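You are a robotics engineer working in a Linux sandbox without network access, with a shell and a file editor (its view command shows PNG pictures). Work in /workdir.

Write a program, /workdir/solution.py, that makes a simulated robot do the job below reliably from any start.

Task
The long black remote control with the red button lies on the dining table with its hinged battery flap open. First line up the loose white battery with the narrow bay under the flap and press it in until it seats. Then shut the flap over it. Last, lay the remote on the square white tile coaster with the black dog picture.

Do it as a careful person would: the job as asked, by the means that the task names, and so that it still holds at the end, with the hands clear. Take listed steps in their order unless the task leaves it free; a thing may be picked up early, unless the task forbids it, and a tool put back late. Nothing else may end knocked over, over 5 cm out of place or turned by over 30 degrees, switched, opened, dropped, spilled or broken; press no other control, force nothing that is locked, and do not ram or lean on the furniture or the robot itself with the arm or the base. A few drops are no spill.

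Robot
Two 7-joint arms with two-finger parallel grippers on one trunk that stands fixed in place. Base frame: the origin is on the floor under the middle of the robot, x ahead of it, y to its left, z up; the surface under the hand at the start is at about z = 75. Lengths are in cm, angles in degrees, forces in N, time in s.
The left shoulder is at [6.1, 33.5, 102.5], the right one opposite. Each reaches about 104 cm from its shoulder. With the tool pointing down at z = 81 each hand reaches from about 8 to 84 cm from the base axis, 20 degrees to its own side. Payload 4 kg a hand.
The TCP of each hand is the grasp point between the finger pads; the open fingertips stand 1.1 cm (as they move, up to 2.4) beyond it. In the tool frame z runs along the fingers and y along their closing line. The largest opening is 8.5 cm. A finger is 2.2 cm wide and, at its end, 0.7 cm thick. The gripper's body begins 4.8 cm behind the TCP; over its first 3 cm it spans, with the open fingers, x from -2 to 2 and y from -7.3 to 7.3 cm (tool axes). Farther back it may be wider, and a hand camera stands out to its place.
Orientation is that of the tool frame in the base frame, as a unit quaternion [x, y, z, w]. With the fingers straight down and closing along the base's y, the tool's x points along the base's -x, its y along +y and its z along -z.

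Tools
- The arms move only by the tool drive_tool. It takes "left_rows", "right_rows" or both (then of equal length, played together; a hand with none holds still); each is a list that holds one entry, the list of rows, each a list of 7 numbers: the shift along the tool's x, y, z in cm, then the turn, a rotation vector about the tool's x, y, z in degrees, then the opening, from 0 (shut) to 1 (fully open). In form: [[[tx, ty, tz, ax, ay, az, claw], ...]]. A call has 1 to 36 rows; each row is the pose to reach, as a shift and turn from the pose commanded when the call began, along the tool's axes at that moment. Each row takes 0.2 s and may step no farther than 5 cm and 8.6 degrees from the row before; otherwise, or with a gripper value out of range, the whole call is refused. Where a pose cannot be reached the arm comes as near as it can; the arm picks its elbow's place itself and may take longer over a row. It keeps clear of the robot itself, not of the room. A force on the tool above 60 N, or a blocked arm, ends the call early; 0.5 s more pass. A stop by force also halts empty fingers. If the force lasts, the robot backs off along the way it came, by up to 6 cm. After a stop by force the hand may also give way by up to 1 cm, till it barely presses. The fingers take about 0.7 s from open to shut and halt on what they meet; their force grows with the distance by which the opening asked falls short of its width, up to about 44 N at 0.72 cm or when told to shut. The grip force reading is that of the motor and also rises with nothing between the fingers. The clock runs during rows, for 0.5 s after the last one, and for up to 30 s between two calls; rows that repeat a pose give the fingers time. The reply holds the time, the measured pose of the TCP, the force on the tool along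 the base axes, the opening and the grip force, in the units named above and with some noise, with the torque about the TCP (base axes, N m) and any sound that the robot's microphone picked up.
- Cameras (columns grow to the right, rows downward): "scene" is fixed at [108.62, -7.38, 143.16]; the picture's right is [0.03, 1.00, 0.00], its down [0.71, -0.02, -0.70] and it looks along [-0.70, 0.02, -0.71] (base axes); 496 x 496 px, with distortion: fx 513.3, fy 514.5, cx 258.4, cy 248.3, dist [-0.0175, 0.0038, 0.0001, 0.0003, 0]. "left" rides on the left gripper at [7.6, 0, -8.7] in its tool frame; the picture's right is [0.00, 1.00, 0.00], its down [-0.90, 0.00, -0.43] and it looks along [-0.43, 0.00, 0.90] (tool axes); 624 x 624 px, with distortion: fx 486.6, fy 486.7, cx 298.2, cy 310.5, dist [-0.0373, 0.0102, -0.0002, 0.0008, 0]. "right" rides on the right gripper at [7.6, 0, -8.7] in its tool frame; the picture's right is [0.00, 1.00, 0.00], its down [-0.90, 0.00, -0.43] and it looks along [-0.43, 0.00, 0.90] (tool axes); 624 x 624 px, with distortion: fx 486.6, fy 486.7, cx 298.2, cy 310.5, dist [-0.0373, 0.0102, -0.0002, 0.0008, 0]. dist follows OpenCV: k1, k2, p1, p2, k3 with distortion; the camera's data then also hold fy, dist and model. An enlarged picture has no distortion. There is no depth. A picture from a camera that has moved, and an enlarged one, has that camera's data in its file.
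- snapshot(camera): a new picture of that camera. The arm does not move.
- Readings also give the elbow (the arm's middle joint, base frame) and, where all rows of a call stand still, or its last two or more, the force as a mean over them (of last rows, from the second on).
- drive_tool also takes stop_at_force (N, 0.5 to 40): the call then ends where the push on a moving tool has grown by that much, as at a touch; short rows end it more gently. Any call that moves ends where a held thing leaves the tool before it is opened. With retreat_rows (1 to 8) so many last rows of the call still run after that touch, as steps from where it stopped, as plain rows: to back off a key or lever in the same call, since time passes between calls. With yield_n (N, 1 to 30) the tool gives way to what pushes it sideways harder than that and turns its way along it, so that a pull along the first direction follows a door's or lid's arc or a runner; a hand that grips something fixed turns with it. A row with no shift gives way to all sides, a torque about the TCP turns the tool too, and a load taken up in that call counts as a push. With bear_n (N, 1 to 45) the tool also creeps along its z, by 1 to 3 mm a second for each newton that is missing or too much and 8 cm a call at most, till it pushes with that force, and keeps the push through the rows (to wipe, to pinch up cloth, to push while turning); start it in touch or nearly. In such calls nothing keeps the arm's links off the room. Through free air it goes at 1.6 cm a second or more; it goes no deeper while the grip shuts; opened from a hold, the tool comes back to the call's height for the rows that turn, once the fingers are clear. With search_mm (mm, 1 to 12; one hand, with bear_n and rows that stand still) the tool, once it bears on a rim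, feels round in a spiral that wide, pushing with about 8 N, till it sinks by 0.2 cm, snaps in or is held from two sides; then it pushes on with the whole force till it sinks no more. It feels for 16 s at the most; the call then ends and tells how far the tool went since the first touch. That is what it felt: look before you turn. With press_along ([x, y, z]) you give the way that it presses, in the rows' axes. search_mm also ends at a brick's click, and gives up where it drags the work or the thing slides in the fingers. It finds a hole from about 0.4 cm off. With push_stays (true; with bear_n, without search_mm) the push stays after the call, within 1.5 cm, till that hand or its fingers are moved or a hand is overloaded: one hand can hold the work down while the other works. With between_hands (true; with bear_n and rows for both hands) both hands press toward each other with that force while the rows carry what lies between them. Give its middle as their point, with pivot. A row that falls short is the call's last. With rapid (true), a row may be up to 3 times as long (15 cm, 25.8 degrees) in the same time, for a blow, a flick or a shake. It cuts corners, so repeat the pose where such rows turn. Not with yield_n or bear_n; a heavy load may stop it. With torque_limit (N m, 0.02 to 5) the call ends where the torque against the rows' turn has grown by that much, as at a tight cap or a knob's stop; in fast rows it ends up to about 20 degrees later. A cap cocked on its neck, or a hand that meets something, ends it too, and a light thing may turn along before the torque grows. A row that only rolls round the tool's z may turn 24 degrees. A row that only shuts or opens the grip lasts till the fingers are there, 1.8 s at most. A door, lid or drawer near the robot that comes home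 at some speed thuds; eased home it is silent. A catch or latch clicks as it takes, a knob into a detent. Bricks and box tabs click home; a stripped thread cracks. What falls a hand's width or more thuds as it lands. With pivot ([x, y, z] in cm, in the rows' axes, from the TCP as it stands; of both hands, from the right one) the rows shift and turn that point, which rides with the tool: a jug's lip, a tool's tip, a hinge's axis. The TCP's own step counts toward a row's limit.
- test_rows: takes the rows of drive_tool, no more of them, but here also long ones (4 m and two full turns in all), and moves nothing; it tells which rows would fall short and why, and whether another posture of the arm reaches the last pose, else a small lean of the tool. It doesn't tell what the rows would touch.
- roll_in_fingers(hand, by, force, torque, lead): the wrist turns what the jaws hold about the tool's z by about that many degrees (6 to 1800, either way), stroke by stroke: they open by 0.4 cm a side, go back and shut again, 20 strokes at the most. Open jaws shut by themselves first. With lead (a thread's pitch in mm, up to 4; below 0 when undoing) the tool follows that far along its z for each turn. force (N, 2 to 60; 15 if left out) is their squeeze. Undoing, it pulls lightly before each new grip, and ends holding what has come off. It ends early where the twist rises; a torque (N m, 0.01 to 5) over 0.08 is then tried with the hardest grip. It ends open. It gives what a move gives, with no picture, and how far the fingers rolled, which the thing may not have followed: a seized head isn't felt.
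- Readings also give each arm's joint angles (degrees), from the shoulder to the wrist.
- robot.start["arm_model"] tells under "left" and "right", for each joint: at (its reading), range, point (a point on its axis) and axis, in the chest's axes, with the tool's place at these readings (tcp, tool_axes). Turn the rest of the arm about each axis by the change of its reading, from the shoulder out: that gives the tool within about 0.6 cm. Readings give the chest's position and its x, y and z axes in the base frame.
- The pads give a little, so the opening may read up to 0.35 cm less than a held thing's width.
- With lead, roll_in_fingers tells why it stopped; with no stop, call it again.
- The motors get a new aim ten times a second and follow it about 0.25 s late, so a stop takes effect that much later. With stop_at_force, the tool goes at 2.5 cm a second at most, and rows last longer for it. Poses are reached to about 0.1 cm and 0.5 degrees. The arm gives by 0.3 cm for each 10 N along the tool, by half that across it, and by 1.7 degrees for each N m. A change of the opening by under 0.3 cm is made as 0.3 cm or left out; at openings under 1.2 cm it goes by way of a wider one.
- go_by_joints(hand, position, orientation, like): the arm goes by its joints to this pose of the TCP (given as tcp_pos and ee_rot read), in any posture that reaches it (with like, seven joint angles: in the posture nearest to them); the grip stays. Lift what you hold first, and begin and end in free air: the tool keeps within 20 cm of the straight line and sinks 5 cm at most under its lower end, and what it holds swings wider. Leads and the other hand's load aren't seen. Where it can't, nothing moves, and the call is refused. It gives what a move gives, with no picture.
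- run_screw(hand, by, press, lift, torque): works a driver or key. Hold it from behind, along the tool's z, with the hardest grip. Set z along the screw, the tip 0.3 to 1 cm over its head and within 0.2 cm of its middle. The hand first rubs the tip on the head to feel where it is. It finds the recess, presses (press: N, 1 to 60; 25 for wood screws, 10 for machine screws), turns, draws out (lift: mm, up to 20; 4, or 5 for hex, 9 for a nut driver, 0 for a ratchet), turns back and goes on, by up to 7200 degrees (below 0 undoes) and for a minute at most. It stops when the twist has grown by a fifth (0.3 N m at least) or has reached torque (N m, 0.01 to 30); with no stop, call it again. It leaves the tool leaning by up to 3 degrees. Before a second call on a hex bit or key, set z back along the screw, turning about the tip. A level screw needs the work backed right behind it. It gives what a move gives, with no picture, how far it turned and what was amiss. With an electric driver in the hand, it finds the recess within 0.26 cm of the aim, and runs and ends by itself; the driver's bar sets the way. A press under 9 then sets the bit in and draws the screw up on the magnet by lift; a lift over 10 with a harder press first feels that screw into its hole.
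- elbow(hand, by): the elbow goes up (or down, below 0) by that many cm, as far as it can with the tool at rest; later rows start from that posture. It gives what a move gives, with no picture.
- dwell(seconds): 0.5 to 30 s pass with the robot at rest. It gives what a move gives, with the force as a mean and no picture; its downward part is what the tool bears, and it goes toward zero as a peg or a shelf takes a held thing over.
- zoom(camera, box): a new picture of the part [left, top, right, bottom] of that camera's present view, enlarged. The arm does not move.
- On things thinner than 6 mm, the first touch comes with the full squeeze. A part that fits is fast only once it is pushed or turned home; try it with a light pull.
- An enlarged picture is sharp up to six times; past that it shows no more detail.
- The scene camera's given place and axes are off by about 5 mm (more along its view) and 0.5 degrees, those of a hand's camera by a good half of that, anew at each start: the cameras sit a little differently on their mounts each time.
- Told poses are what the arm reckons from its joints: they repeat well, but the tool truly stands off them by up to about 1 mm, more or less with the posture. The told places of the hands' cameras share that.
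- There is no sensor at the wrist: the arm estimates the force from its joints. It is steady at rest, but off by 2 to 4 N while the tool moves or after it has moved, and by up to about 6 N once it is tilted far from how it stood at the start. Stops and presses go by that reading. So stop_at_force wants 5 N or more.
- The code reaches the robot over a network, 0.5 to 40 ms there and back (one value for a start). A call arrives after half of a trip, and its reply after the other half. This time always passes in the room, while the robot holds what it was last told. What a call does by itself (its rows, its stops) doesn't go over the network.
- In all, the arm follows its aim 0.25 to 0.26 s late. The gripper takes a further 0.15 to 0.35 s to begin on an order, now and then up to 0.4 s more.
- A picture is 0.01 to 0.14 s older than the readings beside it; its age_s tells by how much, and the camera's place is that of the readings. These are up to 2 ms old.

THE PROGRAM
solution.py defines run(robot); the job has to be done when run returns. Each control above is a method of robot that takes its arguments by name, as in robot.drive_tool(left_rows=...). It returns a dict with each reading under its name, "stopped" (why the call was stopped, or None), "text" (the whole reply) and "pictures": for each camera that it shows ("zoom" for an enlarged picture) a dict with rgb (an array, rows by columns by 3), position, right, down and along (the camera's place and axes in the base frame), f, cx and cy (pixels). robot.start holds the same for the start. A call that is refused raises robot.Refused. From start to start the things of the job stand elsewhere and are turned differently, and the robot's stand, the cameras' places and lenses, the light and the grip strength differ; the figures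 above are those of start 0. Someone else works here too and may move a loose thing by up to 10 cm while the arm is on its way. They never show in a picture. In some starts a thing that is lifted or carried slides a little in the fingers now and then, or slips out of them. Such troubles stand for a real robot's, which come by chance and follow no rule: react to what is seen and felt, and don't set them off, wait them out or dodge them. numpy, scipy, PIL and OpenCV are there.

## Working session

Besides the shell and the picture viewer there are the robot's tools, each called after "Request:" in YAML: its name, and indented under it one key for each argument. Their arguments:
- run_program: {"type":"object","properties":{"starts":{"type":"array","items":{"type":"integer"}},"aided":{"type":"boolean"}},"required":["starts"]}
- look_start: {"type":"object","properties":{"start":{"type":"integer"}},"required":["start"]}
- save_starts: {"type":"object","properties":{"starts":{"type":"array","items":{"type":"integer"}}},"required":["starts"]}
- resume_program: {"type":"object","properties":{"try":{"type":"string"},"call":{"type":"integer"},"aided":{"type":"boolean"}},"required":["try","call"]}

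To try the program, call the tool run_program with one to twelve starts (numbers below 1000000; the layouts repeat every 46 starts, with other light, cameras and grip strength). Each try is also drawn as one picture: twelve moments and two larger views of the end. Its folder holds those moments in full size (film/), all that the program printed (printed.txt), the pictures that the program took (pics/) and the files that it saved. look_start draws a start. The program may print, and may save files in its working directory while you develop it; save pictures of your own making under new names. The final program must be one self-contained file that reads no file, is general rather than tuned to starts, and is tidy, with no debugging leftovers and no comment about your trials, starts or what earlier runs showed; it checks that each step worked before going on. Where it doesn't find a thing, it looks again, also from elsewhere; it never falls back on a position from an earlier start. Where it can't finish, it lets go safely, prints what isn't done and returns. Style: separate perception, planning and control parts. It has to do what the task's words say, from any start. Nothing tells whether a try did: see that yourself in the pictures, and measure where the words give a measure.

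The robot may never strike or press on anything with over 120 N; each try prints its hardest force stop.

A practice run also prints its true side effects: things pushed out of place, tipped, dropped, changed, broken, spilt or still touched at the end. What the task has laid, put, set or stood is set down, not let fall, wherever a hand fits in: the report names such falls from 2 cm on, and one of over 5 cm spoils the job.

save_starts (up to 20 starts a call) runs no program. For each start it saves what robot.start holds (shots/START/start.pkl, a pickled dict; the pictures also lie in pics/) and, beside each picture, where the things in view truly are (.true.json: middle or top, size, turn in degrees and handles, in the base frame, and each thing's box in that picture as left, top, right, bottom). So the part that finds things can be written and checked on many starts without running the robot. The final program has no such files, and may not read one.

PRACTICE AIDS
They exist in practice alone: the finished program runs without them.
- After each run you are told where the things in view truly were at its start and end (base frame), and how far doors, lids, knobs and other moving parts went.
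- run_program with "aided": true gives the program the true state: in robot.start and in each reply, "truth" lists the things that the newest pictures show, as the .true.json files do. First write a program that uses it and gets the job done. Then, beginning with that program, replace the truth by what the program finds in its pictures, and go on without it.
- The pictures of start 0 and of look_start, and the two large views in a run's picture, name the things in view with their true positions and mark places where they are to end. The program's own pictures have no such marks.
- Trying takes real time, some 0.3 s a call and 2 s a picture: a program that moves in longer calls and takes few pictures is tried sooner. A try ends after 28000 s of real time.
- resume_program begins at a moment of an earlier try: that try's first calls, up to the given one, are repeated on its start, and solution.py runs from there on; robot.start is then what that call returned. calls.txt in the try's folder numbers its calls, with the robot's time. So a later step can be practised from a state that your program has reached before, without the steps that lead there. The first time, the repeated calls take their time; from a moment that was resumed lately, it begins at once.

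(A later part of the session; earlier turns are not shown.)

Request:
run_program:
  starts: [6,23,9,32,33,40,34,38,42,43,19,12]
  aided: true

```text
start 6: the program ran to its end; ended at 425 s after 194 calls; force stops 0; side effects: none; picture: runs/021_start6/film.png
truly, at the start (base frame, cm): remote control middle [66.2, 7.9, 76.0], turned -91.0 degrees; remote control battery flap middle [63.3, 7.9, 80.2], turned to 118.0 degrees (shut 0.0, open 125.0); tile coaster middle [66.8, -8.6, 75.4], turned 133.0 degrees; remote control channel up button middle [67.0, 6.1, 77.2], slid to -0.0 (shut 0.0, open 0.2); battery middle [68.1, 20.0, 75.7], turned 180.0 degrees; remote control channel down button middle [67.0, 9.7, 77.2], slid to -0.0 (shut 0.0, open 0.2); remote control power button middle [72.4, 7.8, 77.2], slid to -0.0 (shut 0.0, open 0.2); candle lid middle [90.0, -20.0, 85.2], turned 180.0 degrees; jar candle middle [90.0, -20.0, 80.0], turned 180.0 degrees
truly, at the end (base frame, cm): remote control middle [66.9, -8.5, 76.8], turned -180.0 degrees; remote control battery flap middle [66.9, -1.4, 77.6], turned to -0.0 degrees (shut 0.0, open 125.0); tile coaster middle [66.8, -8.6, 75.4], turned 133.0 degrees; remote control power button middle [67.0, -14.7, 78.0], slid to -0.0 (shut 0.0, open 0.2); remote control channel up button middle [65.1, -9.3, 78.0], slid to -0.0 (shut 0.0, open 0.2); remote control channel down button middle [68.7, -9.3, 78.0], slid to -0.0 (shut 0.0, open 0.2); candle lid middle [90.0, -20.0, 85.2], turned 180.0 degrees
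truly, parts that move: remote control battery flap turns from 0 (shut) to 125 (open) degrees: 118 at the start, -0 to 124.8 on the way, -0 at the end; remote control channel up button slides from 0 (shut) to 2 (open) mm: -0 at the start, -0 to -0 on the way, -0 at the end; remote control channel down button slides from 0 (shut) to 2 (open) mm: -0 at the start, -0 to -0 on the way, -0 at the end; remote control power button slides from 0 (shut) to 2 (open) mm: -0 at the start, -0 to -0 on the way, -0 at the end; front charger bay slides from 0 (shut) to 0 (open) mm: -0 at the start, -0 to -0 on the way, -0 at the end; back charger bay slides from 0 (shut) to 0 (open) mm: -0 at the start, -0 to -0 on the way, -0 at the end; lighter switch slides from 0 (shut) to 10 (open) mm: 0 at the start, 0 to 0 on the way, 0 at the end
Moving the remote control with the left hand.
Putting the battery into the bay with the left hand.
TEST ('dropbat', 'beside')
Trouble: test drop.
Moving the remote control with the left hand.
Putting the battery into the bay with the left hand.
Shutting the flap with the left hand.
Laying the remote control on the coaster with the right hand.
Done: the battery is seated, the flap is shut and the remote control lies on the coaster.

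start 23: the program ran to its end; ended at 423 s after 196 calls; force stops 0; side effects: none; picture: runs/021_start23/film.png
truly, at the start (base frame, cm): remote control middle [70.2, 9.0, 76.0], turned -70.0 degrees; remote control battery flap middle [67.5, 8.0, 80.2], turned to 118.0 degrees (shut 0.0, open 125.0); tile coaster middle [60.2, -14.9, 75.4], turned -12.0 degrees; remote control channel down button middle [70.4, 11.0, 77.2], slid to -0.0 (shut 0.0, open 0.2); battery middle [73.1, 20.0, 75.7], turned -180.0 degrees; remote control channel up button middle [71.6, 7.6, 77.2], slid to -0.0 (shut 0.0, open 0.2); remote control power button middle [76.0, 11.1, 77.2], slid to -0.0 (shut 0.0, open 0.2)
truly, at the end (base frame, cm): remote control middle [60.3, -14.9, 76.8], turned 180.0 degrees; remote control battery flap middle [60.3, -7.8, 77.6], turned to -0.0 degrees (shut 0.0, open 125.0); tile coaster middle [60.2, -14.9, 75.4], turned -12.0 degrees; remote control power button middle [60.3, -21.1, 78.0], slid to -0.0 (shut 0.0, open 0.2); remote control channel up button middle [58.5, -15.7, 78.0], slid to -0.0 (shut 0.0, open 0.2); remote control channel down button middle [62.1, -15.7, 78.0], slid to -0.0 (shut 0.0, open 0.2); battery middle [60.4, -8.5, 76.9], turned -180.0 degrees
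truly, parts that move: remote control battery flap turns from 0 (shut) to 125 (open) degrees: 118 at the start, -0 to 125 on the way, -0 at the end; remote control channel down button slides from 0 (shut) to 2 (open) mm: -0 at the start, -0 to -0 on the way, -0 at the end; remote control channel up button slides from 0 (shut) to 2 (open) mm: -0 at the start, -0 to -0 on the way, -0 at the end; remote control power button slides from 0 (shut) to 2 (open) mm: -0 at the start, -0 to -0 on the way, -0 at the end; front charger bay slides from 0 (shut) to 0 (open) mm: -0 at the start, -0 to -0 on the way, -0 at the end; back charger bay slides from 0 (shut) to 0 (open) mm: -0 at the start, -0 to -0 on the way, -0 at the end; lighter switch slides from 0 (shut) to 10 (open) mm: 0 at the start, 0 to 0 on the way, 0 at the end; battery tester test button slides from 0 (shut) to 2 (open) mm: -0 at the start, -0 to -0 on the way, -0 at the end
Moving the remote control with the left hand.
Putting the battery into the bay with the left hand.
TEST ('dropbat', (0, -1.2, 2.0))
Trouble: test drop.
Moving the battery with the left hand.
Trouble: the thing slipped out of the fingers.
Putting the battery into the bay with the left hand.
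Shutting the flap with the left hand.
Laying the remote control on the coaster with the right hand.
Done: the battery is seated, the flap is shut and the remote control lies on the coaster.

start 9: the program ran to its end; ended at 370 s after 173 calls; force stops 0; side effects: none; picture: runs/021_start9/film.png
truly, at the start (base frame, cm): remote control middle [59.0, -3.5, 76.0], turned 146.0 degrees; remote control battery flap middle [60.6, -1.1, 80.2], turned to 118.0 degrees (shut 0.0, open 125.0); tile coaster middle [56.1, -37.4, 75.4], turned 30.0 degrees; remote control power button middle [55.6, -8.7, 77.2], slid to -0.0 (shut 0.0, open 0.2); remote control channel down button middle [60.1, -5.2, 77.2], slid to -0.0 (shut 0.0, open 0.2); remote control channel up button middle [57.1, -3.2, 77.2], slid to -0.0 (shut 0.0, open 0.2); candle lid middle [90.0, -20.0, 85.2], turned 180.0 degrees; battery middle [68.1, 20.0, 75.7], turned 180.0 degrees; jar candle middle [90.0, -20.0, 80.0], turned 180.0 degrees
truly, at the end (base frame, cm): remote control middle [56.0, -37.2, 76.8], turned 150.0 degrees; remote control battery flap middle [59.6, -31.0, 77.6], turned to -0.0 degrees (shut 0.0, open 125.0); tile coaster middle [56.1, -37.4, 75.4], turned 30.0 degrees; remote control channel up button middle [54.0, -37.0, 78.0], slid to -0.0 (shut 0.0, open 0.2); remote control channel down button middle [57.2, -38.8, 78.0], slid to -0.0 (shut 0.0, open 0.2); remote control power button middle [52.9, -42.6, 78.0], slid to -0.0 (shut 0.0, open 0.2); battery middle [59.3, -31.7, 76.9], turned 150.0 degrees; candle lid middle [90.0, -20.0, 85.2], turned 180.0 degrees; battery tester middle [83.0, 58.0, 76.6], turned -90.0 degrees
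truly, parts that move: remote control battery flap turns from 0 (shut) to 125 (open) degrees: 118 at the start, -0 to 125 on the way, -0 at the end; remote control power button slides from 0 (shut) to 2 (open) mm: -0 at the start, -0 to -0 on the way, -0 at the end; remote control channel down button slides from 0 (shut) to 2 (open) mm: -0 at the start, -0 to -0 on the way, -0 at the end; remote control channel up button slides from 0 (shut) to 2 (open) mm: -0 at the start, -0 to -0 on the way, -0 at the end; front charger bay slides from 0 (shut) to 0 (open) mm: -0 at the start, -0 to -0 on the way, -0 at the end; back charger bay slides from 0 (shut) to 0 (open) mm: -0 at the start, -0 to -0 on the way, -0 at the end; lighter switch slides from 0 (shut) to 10 (open) mm: 0 at the start, 0 to 0 on the way, 0 at the end
Putting the battery into the bay with the left hand.
Shutting the flap with the left hand.
TEST ('offcoaster', (4.5, 0))
Laying the remote control on the coaster with the right hand.
Trouble: the thing slipped out of the fingers.
Laying the remote control on the coaster with the right hand.
Trouble: the thing slipped out of the fingers.
Laying the remote control on the coaster with the right hand.
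Trouble: the thing slipped out of the fingers.
Laying the remote control on the coaster with the right hand.
Done: the battery is seated, the flap is shut and the remote control lies on the coaster.

start 32: the program ran to its end; ended at 339 s after 151 calls; force stops 0; side effects: none; picture: runs/021_start32/film.png
truly, at the start (base frame, cm): remote control middle [79.4, -4.9, 76.0], turned 29.0 degrees; remote control battery flap middle [80.8, -7.4, 80.2], turned to 118.0 degrees (shut 0.0, open 125.0); tile coaster middle [62.3, -25.4, 75.4], turned -70.0 degrees; battery middle [73.1, 25.0, 75.7], turned -180.0 degrees; remote control power button middle [76.4, 0.5, 77.2], slid to -0.0 (shut 0.0, open 0.2); remote control channel down button middle [77.4, -5.0, 77.2], slid to -0.0 (shut 0.0, open 0.2); remote control channel up button middle [80.6, -3.3, 77.2], slid to -0.0 (shut 0.0, open 0.2); candle lid middle [95.0, -15.0, 85.2], turned -180.0 degrees
truly, at the end (base frame, cm): remote control middle [62.3, -25.2, 76.8], turned 150.0 degrees; remote control battery flap middle [65.8, -19.1, 77.6], turned to -0.0 degrees (shut 0.0, open 125.0); tile coaster middle [62.3, -25.4, 75.4], turned -70.0 degrees; remote control power button middle [59.2, -30.7, 78.0], slid to -0.0 (shut 0.0, open 0.2); remote control channel up button middle [60.3, -25.1, 78.0], slid to -0.0 (shut 0.0, open 0.2); remote control channel down button middle [63.5, -26.9, 78.0], slid to -0.0 (shut 0.0, open 0.2); battery middle [65.5, -19.8, 76.9], turned 150.0 degrees
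truly, parts that move: remote control battery flap turns from 0 (shut) to 125 (open) degrees: 118 at the start, -0 to 120.4 on the way, -0 at the end; remote control power button slides from 0 (shut) to 2 (open) mm: -0 at the start, -0 to -0 on the way, -0 at the end; remote control channel down button slides from 0 (shut) to 2 (open) mm: -0 at the start, -0 to -0 on the way, -0 at the end; remote control channel up button slides from 0 (shut) to 2 (open) mm: -0 at the start, -0 to -0 on the way, -0 at the end; front charger bay slides from 0 (shut) to 0 (open) mm: -0 at the start, -0 to -0 on the way, -0 at the end; back charger bay slides from 0 (shut) to 0 (open) mm: -0 at the start, -0 to -0 on the way, -0 at the end; lighter switch slides from 0 (shut) to 10 (open) mm: 0 at the start, 0 to 0 on the way, 0 at the end; battery tester test button slides from 0 (shut) to 2 (open) mm: -0 at the start, -0 to -0 on the way, -0 at the end
TEST ('moved', 'start', 'remote', (5, 3, 15))
Moving the remote control with the left hand.
Trouble: the remote control is not where it was.
Moving the remote control with the left hand.
Putting the battery into the bay with the left hand.
Shutting the flap with the left hand.
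Laying the remote control on the coaster with the right hand.
Done: the battery is seated, the flap is shut and the remote control lies on the coaster.

start 33: the program ran to its end; ended at 334 s after 150 calls; force stops 0; side effects: none; picture: runs/021_start33/film.png
truly, at the start (base frame, cm): remote control middle [84.2, 0.2, 76.0], turned -95.0 degrees; remote control battery flap middle [81.3, 0.5, 80.2], turned to 118.0 degrees (shut 0.0, open 125.0); tile coaster middle [61.1, -12.1, 75.4], turned 179.0 degrees; battery middle [68.1, 20.0, 75.7], turned -180.0 degrees; front charger bay middle [88.8, 21.7, 78.6], slid to -0.0 (shut 0.0, open 0.0); battery charger middle [88.0, 19.2, 76.5], turned -180.0 degrees; back charger bay middle [88.8, 17.5, 78.6], slid to -0.0 (shut 0.0, open 0.0); arc lighter middle [93.3, 30.0, 75.7], turned -90.0 degrees; candle snuffer middle [90.8, 36.0, 76.6], turned -90.0 degrees; lighter switch middle [91.2, 30.0, 76.7], slid to 0.0 (shut 0.0, open 1.0); jar candle middle [90.0, -20.0, 80.0], turned -180.0 degrees; remote control channel down button middle [85.1, 1.9, 77.2], slid to -0.0 (shut 0.0, open 0.2); remote control channel up button middle [84.9, -1.6, 77.2], slid to -0.0 (shut 0.0, open 0.2); battery tester middle [83.0, 58.0, 76.6], turned -90.0 degrees
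truly, at the end (base frame, cm): remote control middle [61.1, -12.3, 76.8], turned -180.0 degrees; remote control battery flap middle [61.0, -5.2, 77.6], turned to -0.0 degrees (shut 0.0, open 125.0); tile coaster middle [61.1, -12.1, 75.4], turned 179.0 degrees; remote control power button middle [61.1, -18.6, 78.0], slid to -0.0 (shut 0.0, open 0.2); remote control channel up button middle [59.3, -13.2, 78.0], slid to -0.0 (shut 0.0, open 0.2); remote control channel down button middle [62.9, -13.2, 78.0], slid to -0.0 (shut 0.0, open 0.2); battery middle [61.1, -6.0, 76.9], turned -179.0 degrees; candle lid middle [90.0, -20.0, 85.2], turned -180.0 degrees
truly, parts that move: remote control battery flap turns from 0 (shut) to 125 (open) degrees: 118 at the start, -0 to 119.7 on the way, -0 at the end; front charger bay slides from 0 (shut) to 0 (open) mm: -0 at the start, -0 to -0 on the way, -0 at the end; back charger bay slides from 0 (shut) to 0 (open) mm: -0 at the start, -0 to -0 on the way, -0 at the end; lighter switch slides from 0 (shut) to 10 (open) mm: 0 at the start, 0 to 0 on the way, 0 at the end; remote control channel down button slides from 0 (shut) to 2 (open) mm: -0 at the start, -0 to -0 on the way, -0 at the end; remote control channel up button slides from 0 (shut) to 2 (open) mm: -0 at the start, -0 to -0 on the way, -0 at the end; remote control power button slides from 0 (shut) to 2 (open) mm: -0 at the start, -0 to -0 on the way, -0 at the end
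TEST ('moved', 'start', 'battery', (-4, 5, 40))
Trouble: the battery is not where it was.
Moving the remote control with the left hand.
Putting the battery into the bay with the left hand.
Shutting the flap with the left hand.
Laying the remote control on the coaster with the right hand.
Done: the battery is seated, the flap is shut and the remote control lies on the coaster.

start 40: the program ran to its end; ended at 431 s after 197 calls; force stops 0; side effects: none; picture: runs/021_start40/film.png
truly, at the start (base frame, cm): remote control middle [86.2, -7.0, 76.0], turned 99.0 degrees; remote control battery flap middle [89.1, -6.6, 80.2], turned to 118.0 degrees (shut 0.0, open 125.0); tile coaster middle [61.5, -13.5, 75.4], turned -51.0 degrees; battery middle [68.1, 20.0, 75.7], turned 180.0 degrees; remote control power button middle [80.1, -8.0, 77.2], slid to -0.0 (shut 0.0, open 0.2); back charger bay middle [88.8, 17.5, 78.6], slid to -0.0 (shut 0.0, open 0.0); front charger bay middle [88.8, 21.7, 78.6], slid to -0.0 (shut 0.0, open 0.0); battery charger middle [88.0, 19.2, 76.5], turned -180.0 degrees
truly, at the end (base frame, cm): remote control middle [61.6, -13.5, 76.8], turned 150.0 degrees; remote control battery flap middle [65.1, -7.3, 77.6], turned to -0.0 degrees (shut 0.0, open 125.0); tile coaster middle [61.5, -13.5, 75.4], turned -51.0 degrees; remote control power button middle [58.5, -18.9, 78.0], slid to -0.0 (shut 0.0, open 0.2); remote control channel down button middle [62.8, -15.1, 78.0], slid to -0.0 (shut 0.0, open 0.2); remote control channel up button middle [59.6, -13.3, 78.0], slid to -0.0 (shut 0.0, open 0.2); battery middle [64.8, -8.0, 76.9], turned 150.0 degrees; battery tester test button middle [79.6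, 58.0, 77.2], slid to -0.0 (shut 0.0, open 0.2); candle lid middle [90.0, -20.0, 85.2], turned 180.0 degrees; battery tester middle [83.0, 58.0, 76.6], turned -90.0 degrees
truly, parts that move: remote control battery flap turns from 0 (shut) to 125 (open) degrees: 118 at the start, -0 to 123.4 on the way, -0 at the end; remote control power button slides from 0 (shut) to 2 (open) mm: -0 at the start, -0 to -0 on the way, -0 at the end; back charger bay slides from 0 (shut) to 0 (open) mm: -0 at the start, -0 to -0 on the way, -0 at the end; front charger bay slides from 0 (shut) to 0 (open) mm: -0 at the start, -0 to -0 on the way, -0 at the end; battery tester test button slides from 0 (shut) to 2 (open) mm: -0 at the start, -0 to -0 on the way, -0 at the end; lighter switch slides from 0 (shut) to 10 (open) mm: 0 at the start, 0 to 0 on the way, 0 at the end; remote control channel up button slides from 0 (shut) to 2 (open) mm: -0 at the start, -0 to -0 on the way, -0 at the end; remote control channel down button slides from 0 (shut) to 2 (open) mm: -0 at the start, -0 to -0 on the way, -0 at the end
Moving the remote control with the right hand.
Putting the battery into the bay with the left hand.
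TEST ('moved', 'shut', 'remote', (3, -4, -20))
Trouble: the remote control is not where it was.
Shutting the flap with the left hand.
Laying the remote control on the coaster with the right hand.
Trouble: the thing slipped out of the fingers.
Laying the remote control on the coaster with the right hand.
Trouble: the thing slipped out of the fingers.
Laying the remote control on the coaster with the right hand.
Done: the battery is seated, the flap is shut and the remote control lies on the coaster.

start 34: the program ran to its end; ended at 301 s after 134 calls; force stops 0; side effects: none; picture: runs/021_start34/film.png
truly, at the start (base frame, cm): remote control middle [89.6, -6.7, 76.0], turned 70.0 degrees; remote control battery flap middle [92.3, -7.7, 80.2], turned to 118.0 degrees (shut 0.0, open 125.0); tile coaster middle [56.6, -21.7, 75.4], turned -43.0 degrees; battery middle [68.1, 20.0, 75.7], turned 180.0 degrees; back charger bay middle [88.8, 17.5, 78.6], slid to -0.0 (shut 0.0, open 0.0); remote control power button middle [83.8, -4.6, 77.2], slid to -0.0 (shut 0.0, open 0.2); battery charger middle [88.0, 19.2, 76.5], turned -180.0 degrees; front charger bay middle [88.8, 21.7, 78.6], slid to -0.0 (shut 0.0, open 0.0)
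truly, at the end (base frame, cm): remote control middle [56.4, -22.0, 76.8], turned 160.0 degrees; remote control battery flap middle [58.9, -15.3, 77.6], turned to -0.0 degrees (shut 0.0, open 125.0); tile coaster middle [56.6, -21.7, 75.4], turned -43.0 degrees; remote control power button middle [54.3, -27.9, 78.0], slid to -0.0 (shut 0.0, open 0.2); remote control channel down button middle [57.8, -23.4, 78.0], slid to -0.0 (shut 0.0, open 0.2); remote control channel up button middle [54.5, -22.2, 78.0], slid to -0.0 (shut 0.0, open 0.2); battery middle [58.7, -16.0, 76.9], turned 160.0 degrees; candle lid middle [90.0, -20.0, 85.2], turned 180.0 degrees
truly, parts that move: remote control battery flap turns from 0 (shut) to 125 (open) degrees: 118 at the start, -0 to 118.1 on the way, -0 at the end; back charger bay slides from 0 (shut) to 0 (open) mm: -0 at the start, -0 to -0 on the way, -0 at the end; remote control power button slides from 0 (shut) to 2 (open) mm: -0 at the start, -0 to -0 on the way, -0 at the end; front charger bay slides from 0 (shut) to 0 (open) mm: -0 at the start, -0 to -0 on the way, -0 at the end; lighter switch slides from 0 (shut) to 10 (open) mm: 0 at the start, 0 to 0 on the way, 0 at the end; remote control channel up button slides from 0 (shut) to 2 (open) mm: -0 at the start, -0 to -0 on the way, -0 at the end; remote control channel down button slides from 0 (shut) to 2 (open) mm: -0 at the start, -0 to -0 on the way, -0 at the end
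Moving the remote control with the right hand.
Putting the battery into the bay with the left hand.
Shutting the flap with the left hand.
Laying the remote control on the coaster with the right hand.
Done: the battery is seated, the flap is shut and the remote control lies on the coaster.

start 38: the program ran to its end; ended at 343 s after 154 calls; force stops 0; side effects: none; picture: runs/021_start38/film.png
truly, at the start (base frame, cm): remote control middle [63.1, 12.6, 76.0], turned -65.0 degrees; remote control battery flap middle [60.5, 11.4, 80.2], turned to 118.0 degrees (shut 0.0, open 125.0); tile coaster middle [59.4, -16.9, 75.4], turned -152.0 degrees; battery middle [68.1, 25.0, 75.7], turned -180.0 degrees; remote control channel down button middle [63.1, 14.6, 77.2], slid to -0.0 (shut 0.0, open 0.2); remote control power button middle [68.8, 15.2, 77.2], slid to -0.0 (shut 0.0, open 0.2); remote control channel up button middle [64.6, 11.3, 77.2], slid to -0.0 (shut 0.0, open 0.2); candle lid middle [90.0, -15.0, 85.2], turned -180.0 degrees; front charger bay middle [88.8, 26.7, 78.6], slid to -0.0 (shut 0.0, open 0.0); jar candle middle [90.0, -15.0, 80.0], turned -180.0 degrees; battery charger middle [88.0, 24.2, 76.5], turned -180.0 degrees; back charger bay middle [88.8, 22.5, 78.6], slid to -0.0 (shut 0.0, open 0.0); candle snuffer middle [90.8, 41.0, 76.6], turned -90.0 degrees; arc lighter middle [93.3, 35.0, 75.7], turned -90.0 degrees
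truly, at the end (base frame, cm): remote control middle [59.4, -16.8, 76.8], turned 170.0 degrees; remote control battery flap middle [60.7, -9.8, 77.6], turned to -0.0 degrees (shut 0.0, open 125.0); tile coaster middle [59.4, -16.9, 75.4], turned -152.0 degrees; remote control power button middle [58.3, -23.0, 78.0], slid to -0.0 (shut 0.0, open 0.2); remote control channel up button middle [57.5, -17.3, 78.0], slid to -0.0 (shut 0.0, open 0.2); remote control channel down button middle [61.0, -18.0, 78.0], slid to -0.0 (shut 0.0, open 0.2); battery middle [60.6, -10.6, 76.9], turned 170.0 degrees; front charger bay middle [88.8, 26.7, 78.6], slid to -0.0 (shut 0.0, open 0.0)
truly, parts that move: remote control battery flap turns from 0 (shut) to 125 (open) degrees: 118 at the start, -0 to 119.1 on the way, -0 at the end; remote control channel down button slides from 0 (shut) to 2 (open) mm: -0 at the start, -0 to -0 on the way, -0 at the end; remote control power button slides from 0 (shut) to 2 (open) mm: -0 at the start, -0 to -0 on the way, -0 at the end; remote control channel up button slides from 0 (shut) to 2 (open) mm: -0 at the start, -0 to -0 on the way, -0 at the end; front charger bay slides from 0 (shut) to 0 (open) mm: -0 at the start, -0 to -0 on the way, -0 at the end; back charger bay slides from 0 (shut) to 0 (open) mm: -0 at the start, -0 to -0 on the way, -0 at the end; lighter switch slides from 0 (shut) to 10 (open) mm: 0 at the start, 0 to 0 on the way, 0 at the end
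Moving the remote control with the left hand.
Trouble: the thing slipped out of the fingers.
Moving the remote control with the left hand.
Putting the battery into the bay with the left hand.
Shutting the flap with the left hand.
Laying the remote control on the coaster with the right hand.
Done: the battery is seated, the flap is shut and the remote control lies on the coaster.

start 42: the program ran to its end; ended at 306 s after 134 calls; force stops 0; side effects: none; picture: runs/021_start42/film.png
truly, at the start (base frame, cm): remote control middle [79.8, 0.8, 76.0], turned 133.0 degrees; remote control battery flap middle [81.9, 2.8, 80.2], turned to 118.0 degrees (shut 0.0, open 125.0); tile coaster middle [61.9, -11.3, 75.4], turned 22.0 degrees; remote control power button middle [75.2, -3.4, 77.2], slid to -0.0 (shut 0.0, open 0.2); remote control channel up button middle [77.9, 1.6, 77.2], slid to -0.0 (shut 0.0, open 0.2); remote control channel down button middle [80.4, -1.1, 77.2], slid to -0.0 (shut 0.0, open 0.2); battery middle [73.1, 20.0, 75.7], turned 180.0 degrees
truly, at the end (base frame, cm): remote control middle [61.8, -11.4, 76.8], turned 120.0 degrees; remote control battery flap middle [67.9, -7.8, 77.6], turned to -0.0 degrees (shut 0.0, open 125.0); tile coaster middle [61.9, -11.3, 75.4], turned 22.0 degrees; remote control power button middle [56.3, -14.5, 78.0], slid to -0.0 (shut 0.0, open 0.2); remote control channel down button middle [61.9, -13.3, 78.0], slid to -0.0 (shut 0.0, open 0.2); remote control channel up button middle [60.1, -10.2, 78.0], slid to -0.0 (shut 0.0, open 0.2); battery middle [67.3, -8.3, 76.9], turned 119.0 degrees
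truly, parts that move: remote control battery flap turns from 0 (shut) to 125 (open) degrees: 118 at the start, -0 to 118.1 on the way, -0 at the end; remote control power button slides from 0 (shut) to 2 (open) mm: -0 at the start, -0 to -0 on the way, -0 at the end; remote control channel up button slides from 0 (shut) to 2 (open) mm: -0 at the start, -0 to -0 on the way, -0 at the end; remote control channel down button slides from 0 (shut) to 2 (open) mm: -0 at the start, -0 to -0 on the way, -0 at the end; front charger bay slides from 0 (shut) to 0 (open) mm: -0 at the start, -0 to -0 on the way, -0 at the end; back charger bay slides from 0 (shut) to 0 (open) mm: -0 at the start, -0 to -0 on the way, -0 at the end; lighter switch slides from 0 (shut) to 10 (open) mm: 0 at the start, 0 to 0 on the way, 0 at the end; battery tester test button slides from 0 (shut) to 2 (open) mm: -0 at the start, -0 to -0 on the way, -0 at the end
Moving the remote control with the right hand.
Putting the battery into the bay with the left hand.
Shutting the flap with the left hand.
Laying the remote control on the coaster with the right hand.
Done: the battery is seated, the flap is shut and the remote control lies on the coaster.

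start 43: the program ran to its end; ended at 281 s after 130 calls; force stops 0; side effects: none; picture: runs/021_start43/film.png
truly, at the start (base frame, cm): remote control middle [82.5, 1.3, 76.0], turned -47.0 degrees; remote control battery flap middle [80.4, -0.7, 80.2], turned to 118.0 degrees (shut 0.0, open 125.0); tile coaster middle [56.1, -22.7, 75.4], turned -136.0 degrees; battery middle [68.1, 25.0, 75.7], turned 180.0 degrees; candle lid middle [90.0, -15.0, 85.2], turned 180.0 degrees
truly, at the end (base frame, cm): remote control middle [56.3, -22.7, 76.8], turned -150.0 degrees; remote control battery flap middle [52.8, -16.5, 77.6], turned to -0.0 degrees (shut 0.0, open 125.0); tile coaster middle [56.1, -22.7, 75.4], turned -136.0 degrees; remote control power button middle [59.4, -28.2, 78.0], slid to -0.0 (shut 0.0, open 0.2); remote control channel up button middle [55.1, -24.3, 78.0], slid to -0.0 (shut 0.0, open 0.2); remote control channel down button middle [58.3, -22.6, 78.0], slid to -0.0 (shut 0.0, open 0.2); battery middle [53.2, -17.2, 76.9], turned -151.0 degrees; front charger bay middle [88.8, 26.7, 78.6], slid to -0.0 (shut 0.0, open 0.0)
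truly, parts that move: remote control battery flap turns from 0 (shut) to 125 (open) degrees: 118 at the start, -0 to 118.8 on the way, -0 at the end; front charger bay slides from 0 (shut) to 0 (open) mm: -0 at the start, -0 to -0 on the way, -0 at the end; back charger bay slides from 0 (shut) to 0 (open) mm: -0 at the start, -0 to -0 on the way, -0 at the end; lighter switch slides from 0 (shut) to 10 (open) mm: 0 at the start, 0 to 0 on the way, 0 at the end; remote control channel down button slides from 0 (shut) to 2 (open) mm: -0 at the start, -0 to -0 on the way, -0 at the end; remote control power button slides from 0 (shut) to 2 (open) mm: -0 at the start, -0 to -0 on the way, -0 at the end; remote control channel up button slides from 0 (shut) to 2 (open) mm: -0 at the start, -0 to -0 on the way, -0 at the end
Moving the remote control with the right hand.
Putting the battery into the bay with the left hand.
Shutting the flap with the right hand.
Laying the remote control on the coaster with the right hand.
Done: the battery is seated, the flap is shut and the remote control lies on the coaster.

start 19: the program ran to its end; ended at 305 s after 133 calls; force stops 0; side effects: none; picture: runs/021_start19/film.png
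truly, at the start (base frame, cm): remote control middle [70.5, 5.5, 76.0], turned -77.0 degrees; remote control battery flap middle [67.7, 4.9, 80.2], turned to 118.0 degrees (shut 0.0, open 125.0); tile coaster middle [70.4, -11.9, 75.4], turned -162.0 degrees; battery middle [73.1, 15.0, 75.7], turned -180.0 degrees; remote control channel down button middle [70.9, 7.5, 77.2], slid to -0.0 (shut 0.0, open 0.2); remote control channel up button middle [71.7, 4.0, 77.2], slid to -0.0 (shut 0.0, open 0.2); remote control power button middle [76.6, 6.9, 77.2], slid to -0.0 (shut 0.0, open 0.2)
truly, at the end (base frame, cm): remote control middle [70.6, -12.2, 76.8], turned 170.0 degrees; remote control battery flap middle [71.8, -5.2, 77.6], turned to -0.0 degrees (shut 0.0, open 125.0); tile coaster middle [70.4, -11.9, 75.4], turned -162.0 degrees; remote control power button middle [69.5, -18.3, 78.0], slid to -0.0 (shut 0.0, open 0.2); remote control channel up button middle [68.7, -12.7, 78.0], slid to -0.0 (shut 0.0, open 0.2); remote control channel down button middle [72.2, -13.3, 78.0], slid to -0.0 (shut 0.0, open 0.2); battery tester test button middle [84.6, 53.0, 77.2], slid to -0.0 (shut 0.0, open 0.2)
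truly, parts that move: remote control battery flap turns from 0 (shut) to 125 (open) degrees: 118 at the start, -0 to 121.7 on the way, -0 at the end; remote control channel down button slides from 0 (shut) to 2 (open) mm: -0 at the start, -0 to -0 on the way, -0 at the end; remote control channel up button slides from 0 (shut) to 2 (open) mm: -0 at the start, -0 to -0 on the way, -0 at the end; remote control power button slides from 0 (shut) to 2 (open) mm: -0 at the start, -0 to -0 on the way, -0 at the end; battery tester test button slides from 0 (shut) to 2 (open) mm: -0 at the start, -0 to -0 on the way, -0 at the end; front charger bay slides from 0 (shut) to 0 (open) mm: -0 at the start, -0 to -0 on the way, -0 at the end; back charger bay slides from 0 (shut) to 0 (open) mm: -0 at the start, -0 to -0 on the way, -0 at the end; lighter switch slides from 0 (shut) to 10 (open) mm: 0 at the start, 0 to 0 on the way, 0 at the end
Moving the remote control with the left hand.
Putting the battery into the bay with the left hand.
Shutting the flap with the left hand.
Laying the remote control on the coaster with the right hand.
Done: the battery is seated, the flap is shut and the remote control lies on the coaster.

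start 12: the program ran to its end; ended at 308 s after 143 calls; force stops 0; side effects: none; picture: runs/021_start12/film.png
truly, at the start (base frame, cm): remote control middle [57.0, 14.0, 76.0], turned 40.0 degrees; remote control battery flap middle [58.8, 11.8, 80.2], turned to 118.0 degrees (shut 0.0, open 125.0); tile coaster middle [56.6, -5.3, 75.4], turned -151.0 degrees; remote control power button middle [52.9, 18.8, 77.2], slid to -0.0 (shut 0.0, open 0.2); battery middle [68.1, 25.0, 75.7], turned 180.0 degrees; remote control channel up button middle [57.8, 15.8, 77.2], slid to -0.0 (shut 0.0, open 0.2); remote control channel down button middle [55.0, 13.5, 77.2], slid to -0.0 (shut 0.0, open 0.2); candle lid middle [90.0, -15.0, 85.2], turned 180.0 degrees; jar candle middle [90.0, -15.0, 80.0], turned 180.0 degrees; candle snuffer middle [90.8, 41.0, 76.6], turned -90.0 degrees
truly, at the end (base frame, cm): remote control middle [56.6, -5.4, 76.8], turned 40.0 degrees; remote control battery flap middle [61.1, -10.8, 77.6], turned to -0.0 degrees (shut 0.0, open 125.0); tile coaster middle [56.6, -5.3, 75.4], turned -151.0 degrees; battery middle [60.6, -10.3, 76.9], turned 40.0 degrees; remote control channel down button middle [54.6, -5.9, 78.0], slid to -0.0 (shut 0.0, open 0.2); remote control channel up button middle [57.4, -3.6, 78.0], slid to -0.0 (shut 0.0, open 0.2); front charger bay middle [88.8, 26.7, 78.6], slid to -0.0 (shut 0.0, open 0.0)
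truly, parts that move: remote control battery flap turns from 0 (shut) to 125 (open) degrees: 118 at the start, -0 to 118.1 on the way, -0 at the end; remote control power button slides from 0 (shut) to 2 (open) mm: -0 at the start, -0 to -0 on the way, -0 at the end; remote control channel up button slides from 0 (shut) to 2 (open) mm: -0 at the start, -0 to -0 on the way, -0 at the end; remote control channel down button slides from 0 (shut) to 2 (open) mm: -0 at the start, -0 to -0 on the way, -0 at the end; front charger bay slides from 0 (shut) to 0 (open) mm: -0 at the start, -0 to -0 on the way, -0 at the end; back charger bay slides from 0 (shut) to 0 (open) mm: -0 at the start, -0 to -0 on the way, -0 at the end; lighter switch slides from 0 (shut) to 10 (open) mm: 0 at the start, 0 to 0 on the way, 0 at the end
Putting the battery into the bay with the left hand.
Trouble: the thing slipped out of the fingers.
Putting the battery into the bay with the left hand.
Shutting the flap with the left hand.
Laying the remote control on the coaster with the left hand.
Done: the battery is seated, the flap is shut and the remote control lies on the coaster.
```

```bash
cd /workdir && for s in 6 19; do echo == $s; grep -n "snap\|click\|read_scene\|^##\|battery_in_bay" runs/021_start$s/log.txt | cut -c1-60,200-420 | head -40; done; grep -h cpu runs/021_*/log.txt | tr '\n' ' '
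```

```text
== 6
13:    read_scene R[66.18, 7.92, 268.76, 0.0, 0.0, 0.0, 117.
23:## Moving the remote control with the left hand.
52:    read_scene R[56.98, 7.01, 180.29, 0.0, 0.0, 0.0, 117.
53:## Putting the battery into the bay with the left hand.
70:## TEST ('dropbat', 'beside')
72:## Trouble: test drop.
86:    read_scene R[57.0, 7.04, 180.17, 0.0, 0.0, 0.0, 117.7
95:## Moving the remote control with the left hand.
123:    read_scene R[55.14, 2.82, 180.61, 0.0, 0.0, 0.0, 117
124:## Putting the battery into the bay with the left hand.
150:  t=274.8 l n=24 {'stop_at_force': 16} p=[54.99, 9.5, 78w 17 (left hand): the force on the tool changed by as much as was asked; the commanded pose now lies on the row's line, as far along as the tool got"]
166:    read_scene R[55.09, 3.01, 180.29, 0.0, 0.0, 0.0, 123
172:    battery_in_bay 46 B[54.99, 9.04, 179.97, 0.89, 0.0, 
173:## Shutting the flap with the left hand.
178:  t=336.6 l n=24 {'stop_at_force': 18} p=[54.97, 9.95, 73 (left hand): the force on the tool changed by as much as was asked; the commanded pose now lies on the row's line, as far along as the tool got"]
192:    read_scene R[55.12, 2.97, 180.15, 0.0, 0.0, 0.0, 0.0
193:## Laying the remote control on the coaster with the rig
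221:    read_scene R[66.93, -8.34, 180.43, 0.8, 0.0, 0.0, 0.
222:## Done: the battery is seated, the flap is shut and the
== 19
13:    read_scene R[70.37, 5.26, 282.17, 0.0, 0.0, 0.0, 117.
24:## Moving the remote control with the left hand.
53:    read_scene R[62.92, 4.8, 194.28, 0.0, 0.0, 0.0, 117.1
54:## Putting the battery into the bay with the left hand.
80:  t=155.5 l n=24 {'stop_at_force': 16} p=[61.16, 11.36, 716 (left hand): the force on the tool changed by as much as was asked; the commanded pose now lies on the row's line, as far along as the tool got"]
96:    read_scene R[62.79, 4.85, 193.79, 0.0, 0.0, 0.0, 119.
102:    battery_in_bay 28 B[61.4, 10.98, 193.94, 0.8, 0.0, 0
103:## Shutting the flap with the left hand.
107:  t=214.5 l n=11 {'stop_at_force': 6} p=[61.21, 11.83, 7ow 9 (left hand): the force on the tool changed by as much as was asked; the commanded pose now lies on the row's line, as far along as the tool got"]
121:    read_scene R[62.83, 4.81, 193.81, 0.0, 0.0, 0.0, 0.0
122:## Laying the remote control on the coaster with the rig
150:    read_scene R[70.82, -12.42, 169.7, 0.8, 0.0, 0.0, 0.
151:## Done: the battery is seated, the flap is shut and the
cpu 21 cpu 23 cpu 32 cpu 25 cpu 25 cpu 21 cpu 26 cpu 30 cpu 26 cpu 19 cpu 31 cpu 25 
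```

```bash
cd /workdir && cat dev/lg.py; python3 dev/lg.py runs/021_start9 170 380 | cut -c1-260 | head -120
```

```text
import sys,re
# compact log viewer: python3 dev/lg.py run_dir [t0 t1]
f=sys.argv[1]; t0=float(sys.argv[2]) if len(sys.argv)>2 else 0; t1=float(sys.argv[3]) if len(sys.argv)>3 else 1e9
t=0; last=None
for l in open(f+'/log.txt'):
    l=l.rstrip()
    m=re.match(r'\s+t=([\d.]+)',l)
    if m:
        t=float(m.group(1))
        tip=float(re.search(r'tip=(-?[\d.]+)',l).group(1))
        if tip>12 and "['" not in l and '["' not in l: continue
        l=re.sub(r' j=\[[^\]]*\]','',l); l=re.sub(r' g=[\d.]+','',l); l=l.replace("{} ",'').replace("'stop_at_force': ",'sf').replace('the force on the tool changed by as much as was asked; the command','FORCE')
        l=re.sub(r'FORCE.*?True"','FORCE"',l); l=re.sub(r'err=\[([^\]]*)\]',lambda m:'e=%.2f'%sum(float(x)**2 for x in m.group(1).split())**.5,l)
        l=l[:200]
    elif l.startswith('  look'):
        tr=re.sub(r' \[[^\[]*\]$','',l[l.index('{'):]) if '{' in l else ''
        tr=re.sub(r"[' ()]",'',tr)
        if tr==last or tr=='{}': continue
        last=tr; l=' '.join(l.split()[:3])+' '+tr
    if t0<=t<=t1: print(l[:230])
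  t=175.1 r n=13 p=[60.38, -2.11, 85.93] e=0.11 0.2 F=[1.4, -2.0, -1.5] gap=8.53 tip=9.82
look 27 right {ontrol:[59.1,-3.6,76.0],146.0,0,yflap:-0.0,oaster:[56.1,-37.4,75.4],30.0,0,attery:[62.7,1.6,76.1],146.0,9}
    refind_remote 27 R[59.09, -3.54, 145.91, 0.0, 0.0, 0.0, -0.6] m0.94 s1.00
  t=177.0 r n=7 p=[60.42, -1.59, 80.94] e=0.07 0.1 F=[0.5, -1.1, 0.3] gap=8.53 tip=4.83
    refind_remote 28 R[59.02, -3.67, 145.87, 0.0, 0.0, 0.0, -1.11] m0.62 s0.95
  t=180.2 r n=13 {sf8} p=[60.28, -1.81, 76.9] e=0.05 0.1 F=[0.7, -2.7, 0.4] gap=8.53 tip=0.79
  t=181.5 r n=2 p=[60.33, -1.74, 76.95] e=0.10 0.4 F=[1.1, -2.8, -0.3] gap=7.19 tip=0.36
  t=182.9 r n=24 p=[60.24, -4.21, 80.13] e=20.18 2.4 F=[3.1, -1.2, -0.3] gap=6.11 tip=3.28 ['stopped in row 5 (right hand): the held thing left the tool; the commanded pose is now the measured one']
## Trouble: the thing slipped out of the fingers.
  t=186.2 r n=14 {sf15} p=[60.24, -4.21, 86.16] e=0.04 0.1 F=[2.3, -0.4, -1.9] gap=6.11 tip=9.31
look 29 right {ontrol:[59.1,-3.8,76.0],145.0,0,yflap:-0.0,oaster:[56.1,-37.4,75.4],30.0,0,attery:[62.8,1.4,76.1],146.0,9}
look 30 right {ontrol:[59.1,-3.8,76.0],145.0,0,yflap:-0.0,oaster:[56.1,-37.4,75.4],30.0,0}
look 31 left {ontrol:[59.1,-3.8,76.0],145.0,0,yflap:-0.0,oaster:[56.1,-37.4,75.4],30.0,0,attery:[62.8,1.4,76.1],146.0,9}
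look 32 left {ontrol:[59.1,-3.8,76.0],145.0,0,yflap:-0.0,oaster:[56.1,-37.4,75.4],30.0,0}
    read_scene R[59.14, -3.85, 145.15, 0.0, 0.0, 0.0, 0.0] None C[56.16, -37.49, 29.88, 0.0, 0.0, 0.0] views [29, 30, 31, 32, 33]
## Laying the remote control on the coaster with the right hand.
PLAN right ('body', 6.5, -90, 0) R[56.16, -37.49, 150.0, 0.8, 0.0, 0.0, 0.0] [[55.4, -9.2, 76.9], [55.4, -9.2, 80.2], [54.2, -26.2, 80.2], [52.9, -43.1, 80.2], [52.9, -43.1, 77.7]]
  t=222.9 r n=13 p=[55.38, -9.18, 85.88] e=0.06 0.1 F=[0.4, -0.2, -2.0] gap=8.53 tip=9.77
look 34 right {ontrol:[59.1,-3.8,76.0],145.0,0,yflap:-0.0,oaster:[56.1,-37.4,75.4],30.0,0,attery:[62.8,1.4,76.1],146.0,9}
    refind_remote 34 R[59.12, -3.72, 145.15, 0.0, 0.0, 0.0, 0.0] m0.98 s0.54
  t=224.9 r n=7 p=[55.44, -9.09, 80.91] e=0.04 0.1 F=[0.8, -2.1, -0.8] gap=8.53 tip=4.80
    refind_remote 35 R[59.21, -3.75, 145.2, 0.0, 0.0, 0.0, 0.0] m0.42 s0.49
  t=228.1 r n=13 {sf8} p=[55.47, -9.14, 76.89] e=0.07 0.1 F=[0.2, 0.0, 1.2] gap=8.53 tip=0.78
  t=229.6 r n=2 p=[55.47, -9.14, 76.9] e=0.01 0.6 F=[0.4, 0.1, 1.0] gap=7.19 tip=0.32
  t=230.9 r n=24 p=[55.37, -10.1, 80.29] e=20.64 3.1 F=[1.4, -0.9, -2.8] gap=6.11 tip=3.45 ['stopped in row 4 (right hand): the held thing left the tool; the commanded pose is now the measured one']
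## Trouble: the thing slipped out of the fingers.
  t=234.4 r n=15 {sf15} p=[55.33, -10.08, 86.3] e=0.04 0.0 F=[-1.1, -0.2, -1.6] gap=6.11 tip=9.46
look 36 right {ontrol:[59.2,-3.8,76.0],145.0,0,yflap:-0.0,oaster:[56.1,-37.4,75.4],30.0,0,attery:[62.8,1.3,76.1],146.0,9}
look 37 right {ontrol:[59.2,-3.8,76.0],145.0,0,yflap:-0.0,oaster:[56.1,-37.4,75.4],30.0,0}
look 38 left {ontrol:[59.2,-3.8,76.0],145.0,0,yflap:-0.0,oaster:[56.1,-37.4,75.4],30.0,0,attery:[62.8,1.3,76.1],146.0,9}
look 39 left {ontrol:[59.2,-3.8,76.0],145.0,0,yflap:-0.0,oaster:[56.1,-37.4,75.4],30.0,0}
    read_scene R[59.28, -4.18, 145.8, 0.0, 0.0, 0.0, 0.0] None C[56.01, -37.13, 29.89, 0.0, 0.0, 0.0] views [36, 37, 38, 39, 40]
## Laying the remote control on the coaster with the right hand.
PLAN right ('body', -2.3, -90, 0) R[56.01, -37.13, 150.0, 0.8, 0.0, 0.0, 0.0] [[60.6, -2.3, 76.9], [60.6, -2.3, 80.2], [58.9, -18.7, 80.2], [57.2, -35.1, 80.2], [57.2, -35.1, 77.7]]
  t=271.5 r n=13 p=[60.55, -2.36, 85.87] e=0.10 0.3 F=[1.4, -1.3, -0.4] gap=8.53 tip=9.74
look 41 right {ontrol:[59.2,-3.8,76.0],145.0,0,yflap:-0.0,oaster:[56.1,-37.4,75.4],30.0,0,attery:[62.8,1.3,76.1],146.0,9}
    refind_remote 41 R[59.14, -3.82, 145.19, 0.0, 0.0, 0.0, -1.11] m0.86 s1.00
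  t=273.5 r n=7 p=[60.46, -1.87, 80.95] e=0.07 0.4 F=[0.7, -1.8, -0.1] gap=8.53 tip=4.83
    refind_remote 42 R[59.09, -3.88, 145.22, 0.0, 0.0, 0.0, -1.46] m0.53 s1.00
  t=276.6 r n=13 {sf8} p=[60.44, -2.05, 76.89] e=0.08 0.6 F=[0.8, 0.0, -0.3] gap=8.53 tip=0.77
  t=278.0 r n=2 p=[60.5, -1.95, 76.92] e=0.12 0.0 F=[0.4, 0.2, -0.8] gap=7.19 tip=0.33
  t=279.4 r n=24 p=[60.22, -5.14, 80.15] e=19.53 2.2 F=[1.2, -0.3, -1.7] gap=6.11 tip=3.31 ['stopped in row 6 (right hand): the held thing left the tool; the commanded pose is now the measured one']
## Trouble: the thing slipped out of the fingers.
  t=282.9 r n=15 {sf15} p=[60.22, -5.21, 86.15] e=0.06 0.0 F=[0.8, -0.5, -1.6] gap=6.11 tip=9.31
look 43 right {ontrol:[59.3,-4.0,76.0],146.0,0,yflap:-0.0,oaster:[56.1,-37.4,75.4],30.0,0,attery:[62.9,1.2,76.1],147.0,10}
look 44 right {ontrol:[59.3,-4.0,76.0],146.0,0,yflap:-0.0,oaster:[56.1,-37.4,75.4],30.0,0}
look 45 left {ontrol:[59.3,-4.0,76.0],146.0,0,yflap:-0.0,oaster:[56.1,-37.4,75.4],30.0,0,attery:[62.9,1.2,76.1],147.0,10}
look 46 left {ontrol:[59.3,-4.0,76.0],146.0,0,yflap:-0.0,oaster:[56.1,-37.4,75.4],30.0,0}
    read_scene R[59.43, -4.29, 146.8, 0.0, 0.0, 0.0, 0.0] None C[56.0, -37.1, 29.92, 0.0, 0.0, 0.0] views [43, 44, 45, 46, 47]
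## Laying the remote control on the coaster with the right hand.
PLAN right ('body', -2.3, -90, 15) R[56.0, -37.1, 150.0, 0.8, 0.0, 0.0, 0.0] [[60.5, -2.7, 77.2], [60.5, -2.7, 80.5], [58.7, -19.1, 80.5], [56.9, -35.5, 80.5], [56.9, -35.5, 78.0]]
  t=319.7 r n=14 p=[59.15, -4.68, 85.83] e=0.05 0.4 F=[0.8, -0.1, 0.3] gap=8.53 tip=9.57
look 48 right {ontrol:[59.3,-4.0,76.0],146.0,0,yflap:-0.0,oaster:[56.1,-37.4,75.4],30.0,0,attery:[62.9,1.2,76.1],147.0,10}
    refind_remote 48 R[59.34, -3.95, 146.19, 0.0, 0.0, 0.0, -0.45] m0.65 s1.00
  t=321.7 r n=7 p=[59.85, -3.29, 81.06] e=0.08 0.5 F=[2.2, -0.1, -2.0] gap=8.53 tip=4.81
    refind_remote 49 R[59.31, -4.04, 146.21, 0.0, 0.0, 0.0, -1.29] m0.71 s0.79
  t=324.8 r n=13 {sf8} p=[60.41, -2.4, 77.13] e=0.08 0.2 F=[-0.1, -2.5, -0.6] gap=8.53 tip=0.89
  t=326.1 r n=2 p=[60.42, -2.38, 77.15] e=0.03 0.4 F=[0.2, -1.7, 0.9] gap=7.19 tip=0.46
  t=331.5 r n=24 p=[57.89, -24.96, 80.44] e=0.19 0.4 F=[2.7, 0.0, -3.5] gap=7.19 tip=3.74
  t=334.2 r n=11 p=[56.95, -35.39, 80.38] e=0.10 0.4 F=[-0.8, -0.3, -2.2] gap=7.19 tip=3.67
  t=339.0 r n=24 {sf9} p=[57.07, -35.39, 77.97] e=0.90 0.2 F=[0.5, -1.1, -1.2] gap=7.19 tip=1.27 ["stopped in row 21 (right hand): FORCEed pose now lies on the row's line, as far along as the tool got
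  t=340.3 r n=2 p=[57.02, -35.49, 77.97] e=0.11 0.0 F=[1.0, -1.4, -1.6] gap=8.53 tip=1.72
  t=342.4 r n=8 p=[56.59, -36.11, 80.84] e=0.07 0.0 F=[1.9, 1.0, -1.9] gap=8.53 tip=4.59
  t=344.5 r n=8 p=[55.81, -37.39, 86.69] e=0.09 0.0 F=[0.3, -2.4, -2.5] gap=8.53 tip=10.44
look 50 right {ontrol:[56.0,-37.2,76.8],150.0,0,yflap:-0.0,oaster:[56.1,-37.4,75.4],30.0,0,attery:[59.3,-31.7,76.9],150.0,10}
    read_scene R[55.67, -37.38, 148.6, 0.8, 0.0, 0.0, 0.87] None C[55.94, -37.12, 30.62, 0.0, 0.0, 0.0] views [50, 51, 52, 53, 54]
## Done: the battery is seated, the flap is shut and the remote control lies on the coaster.
cpu 25
```

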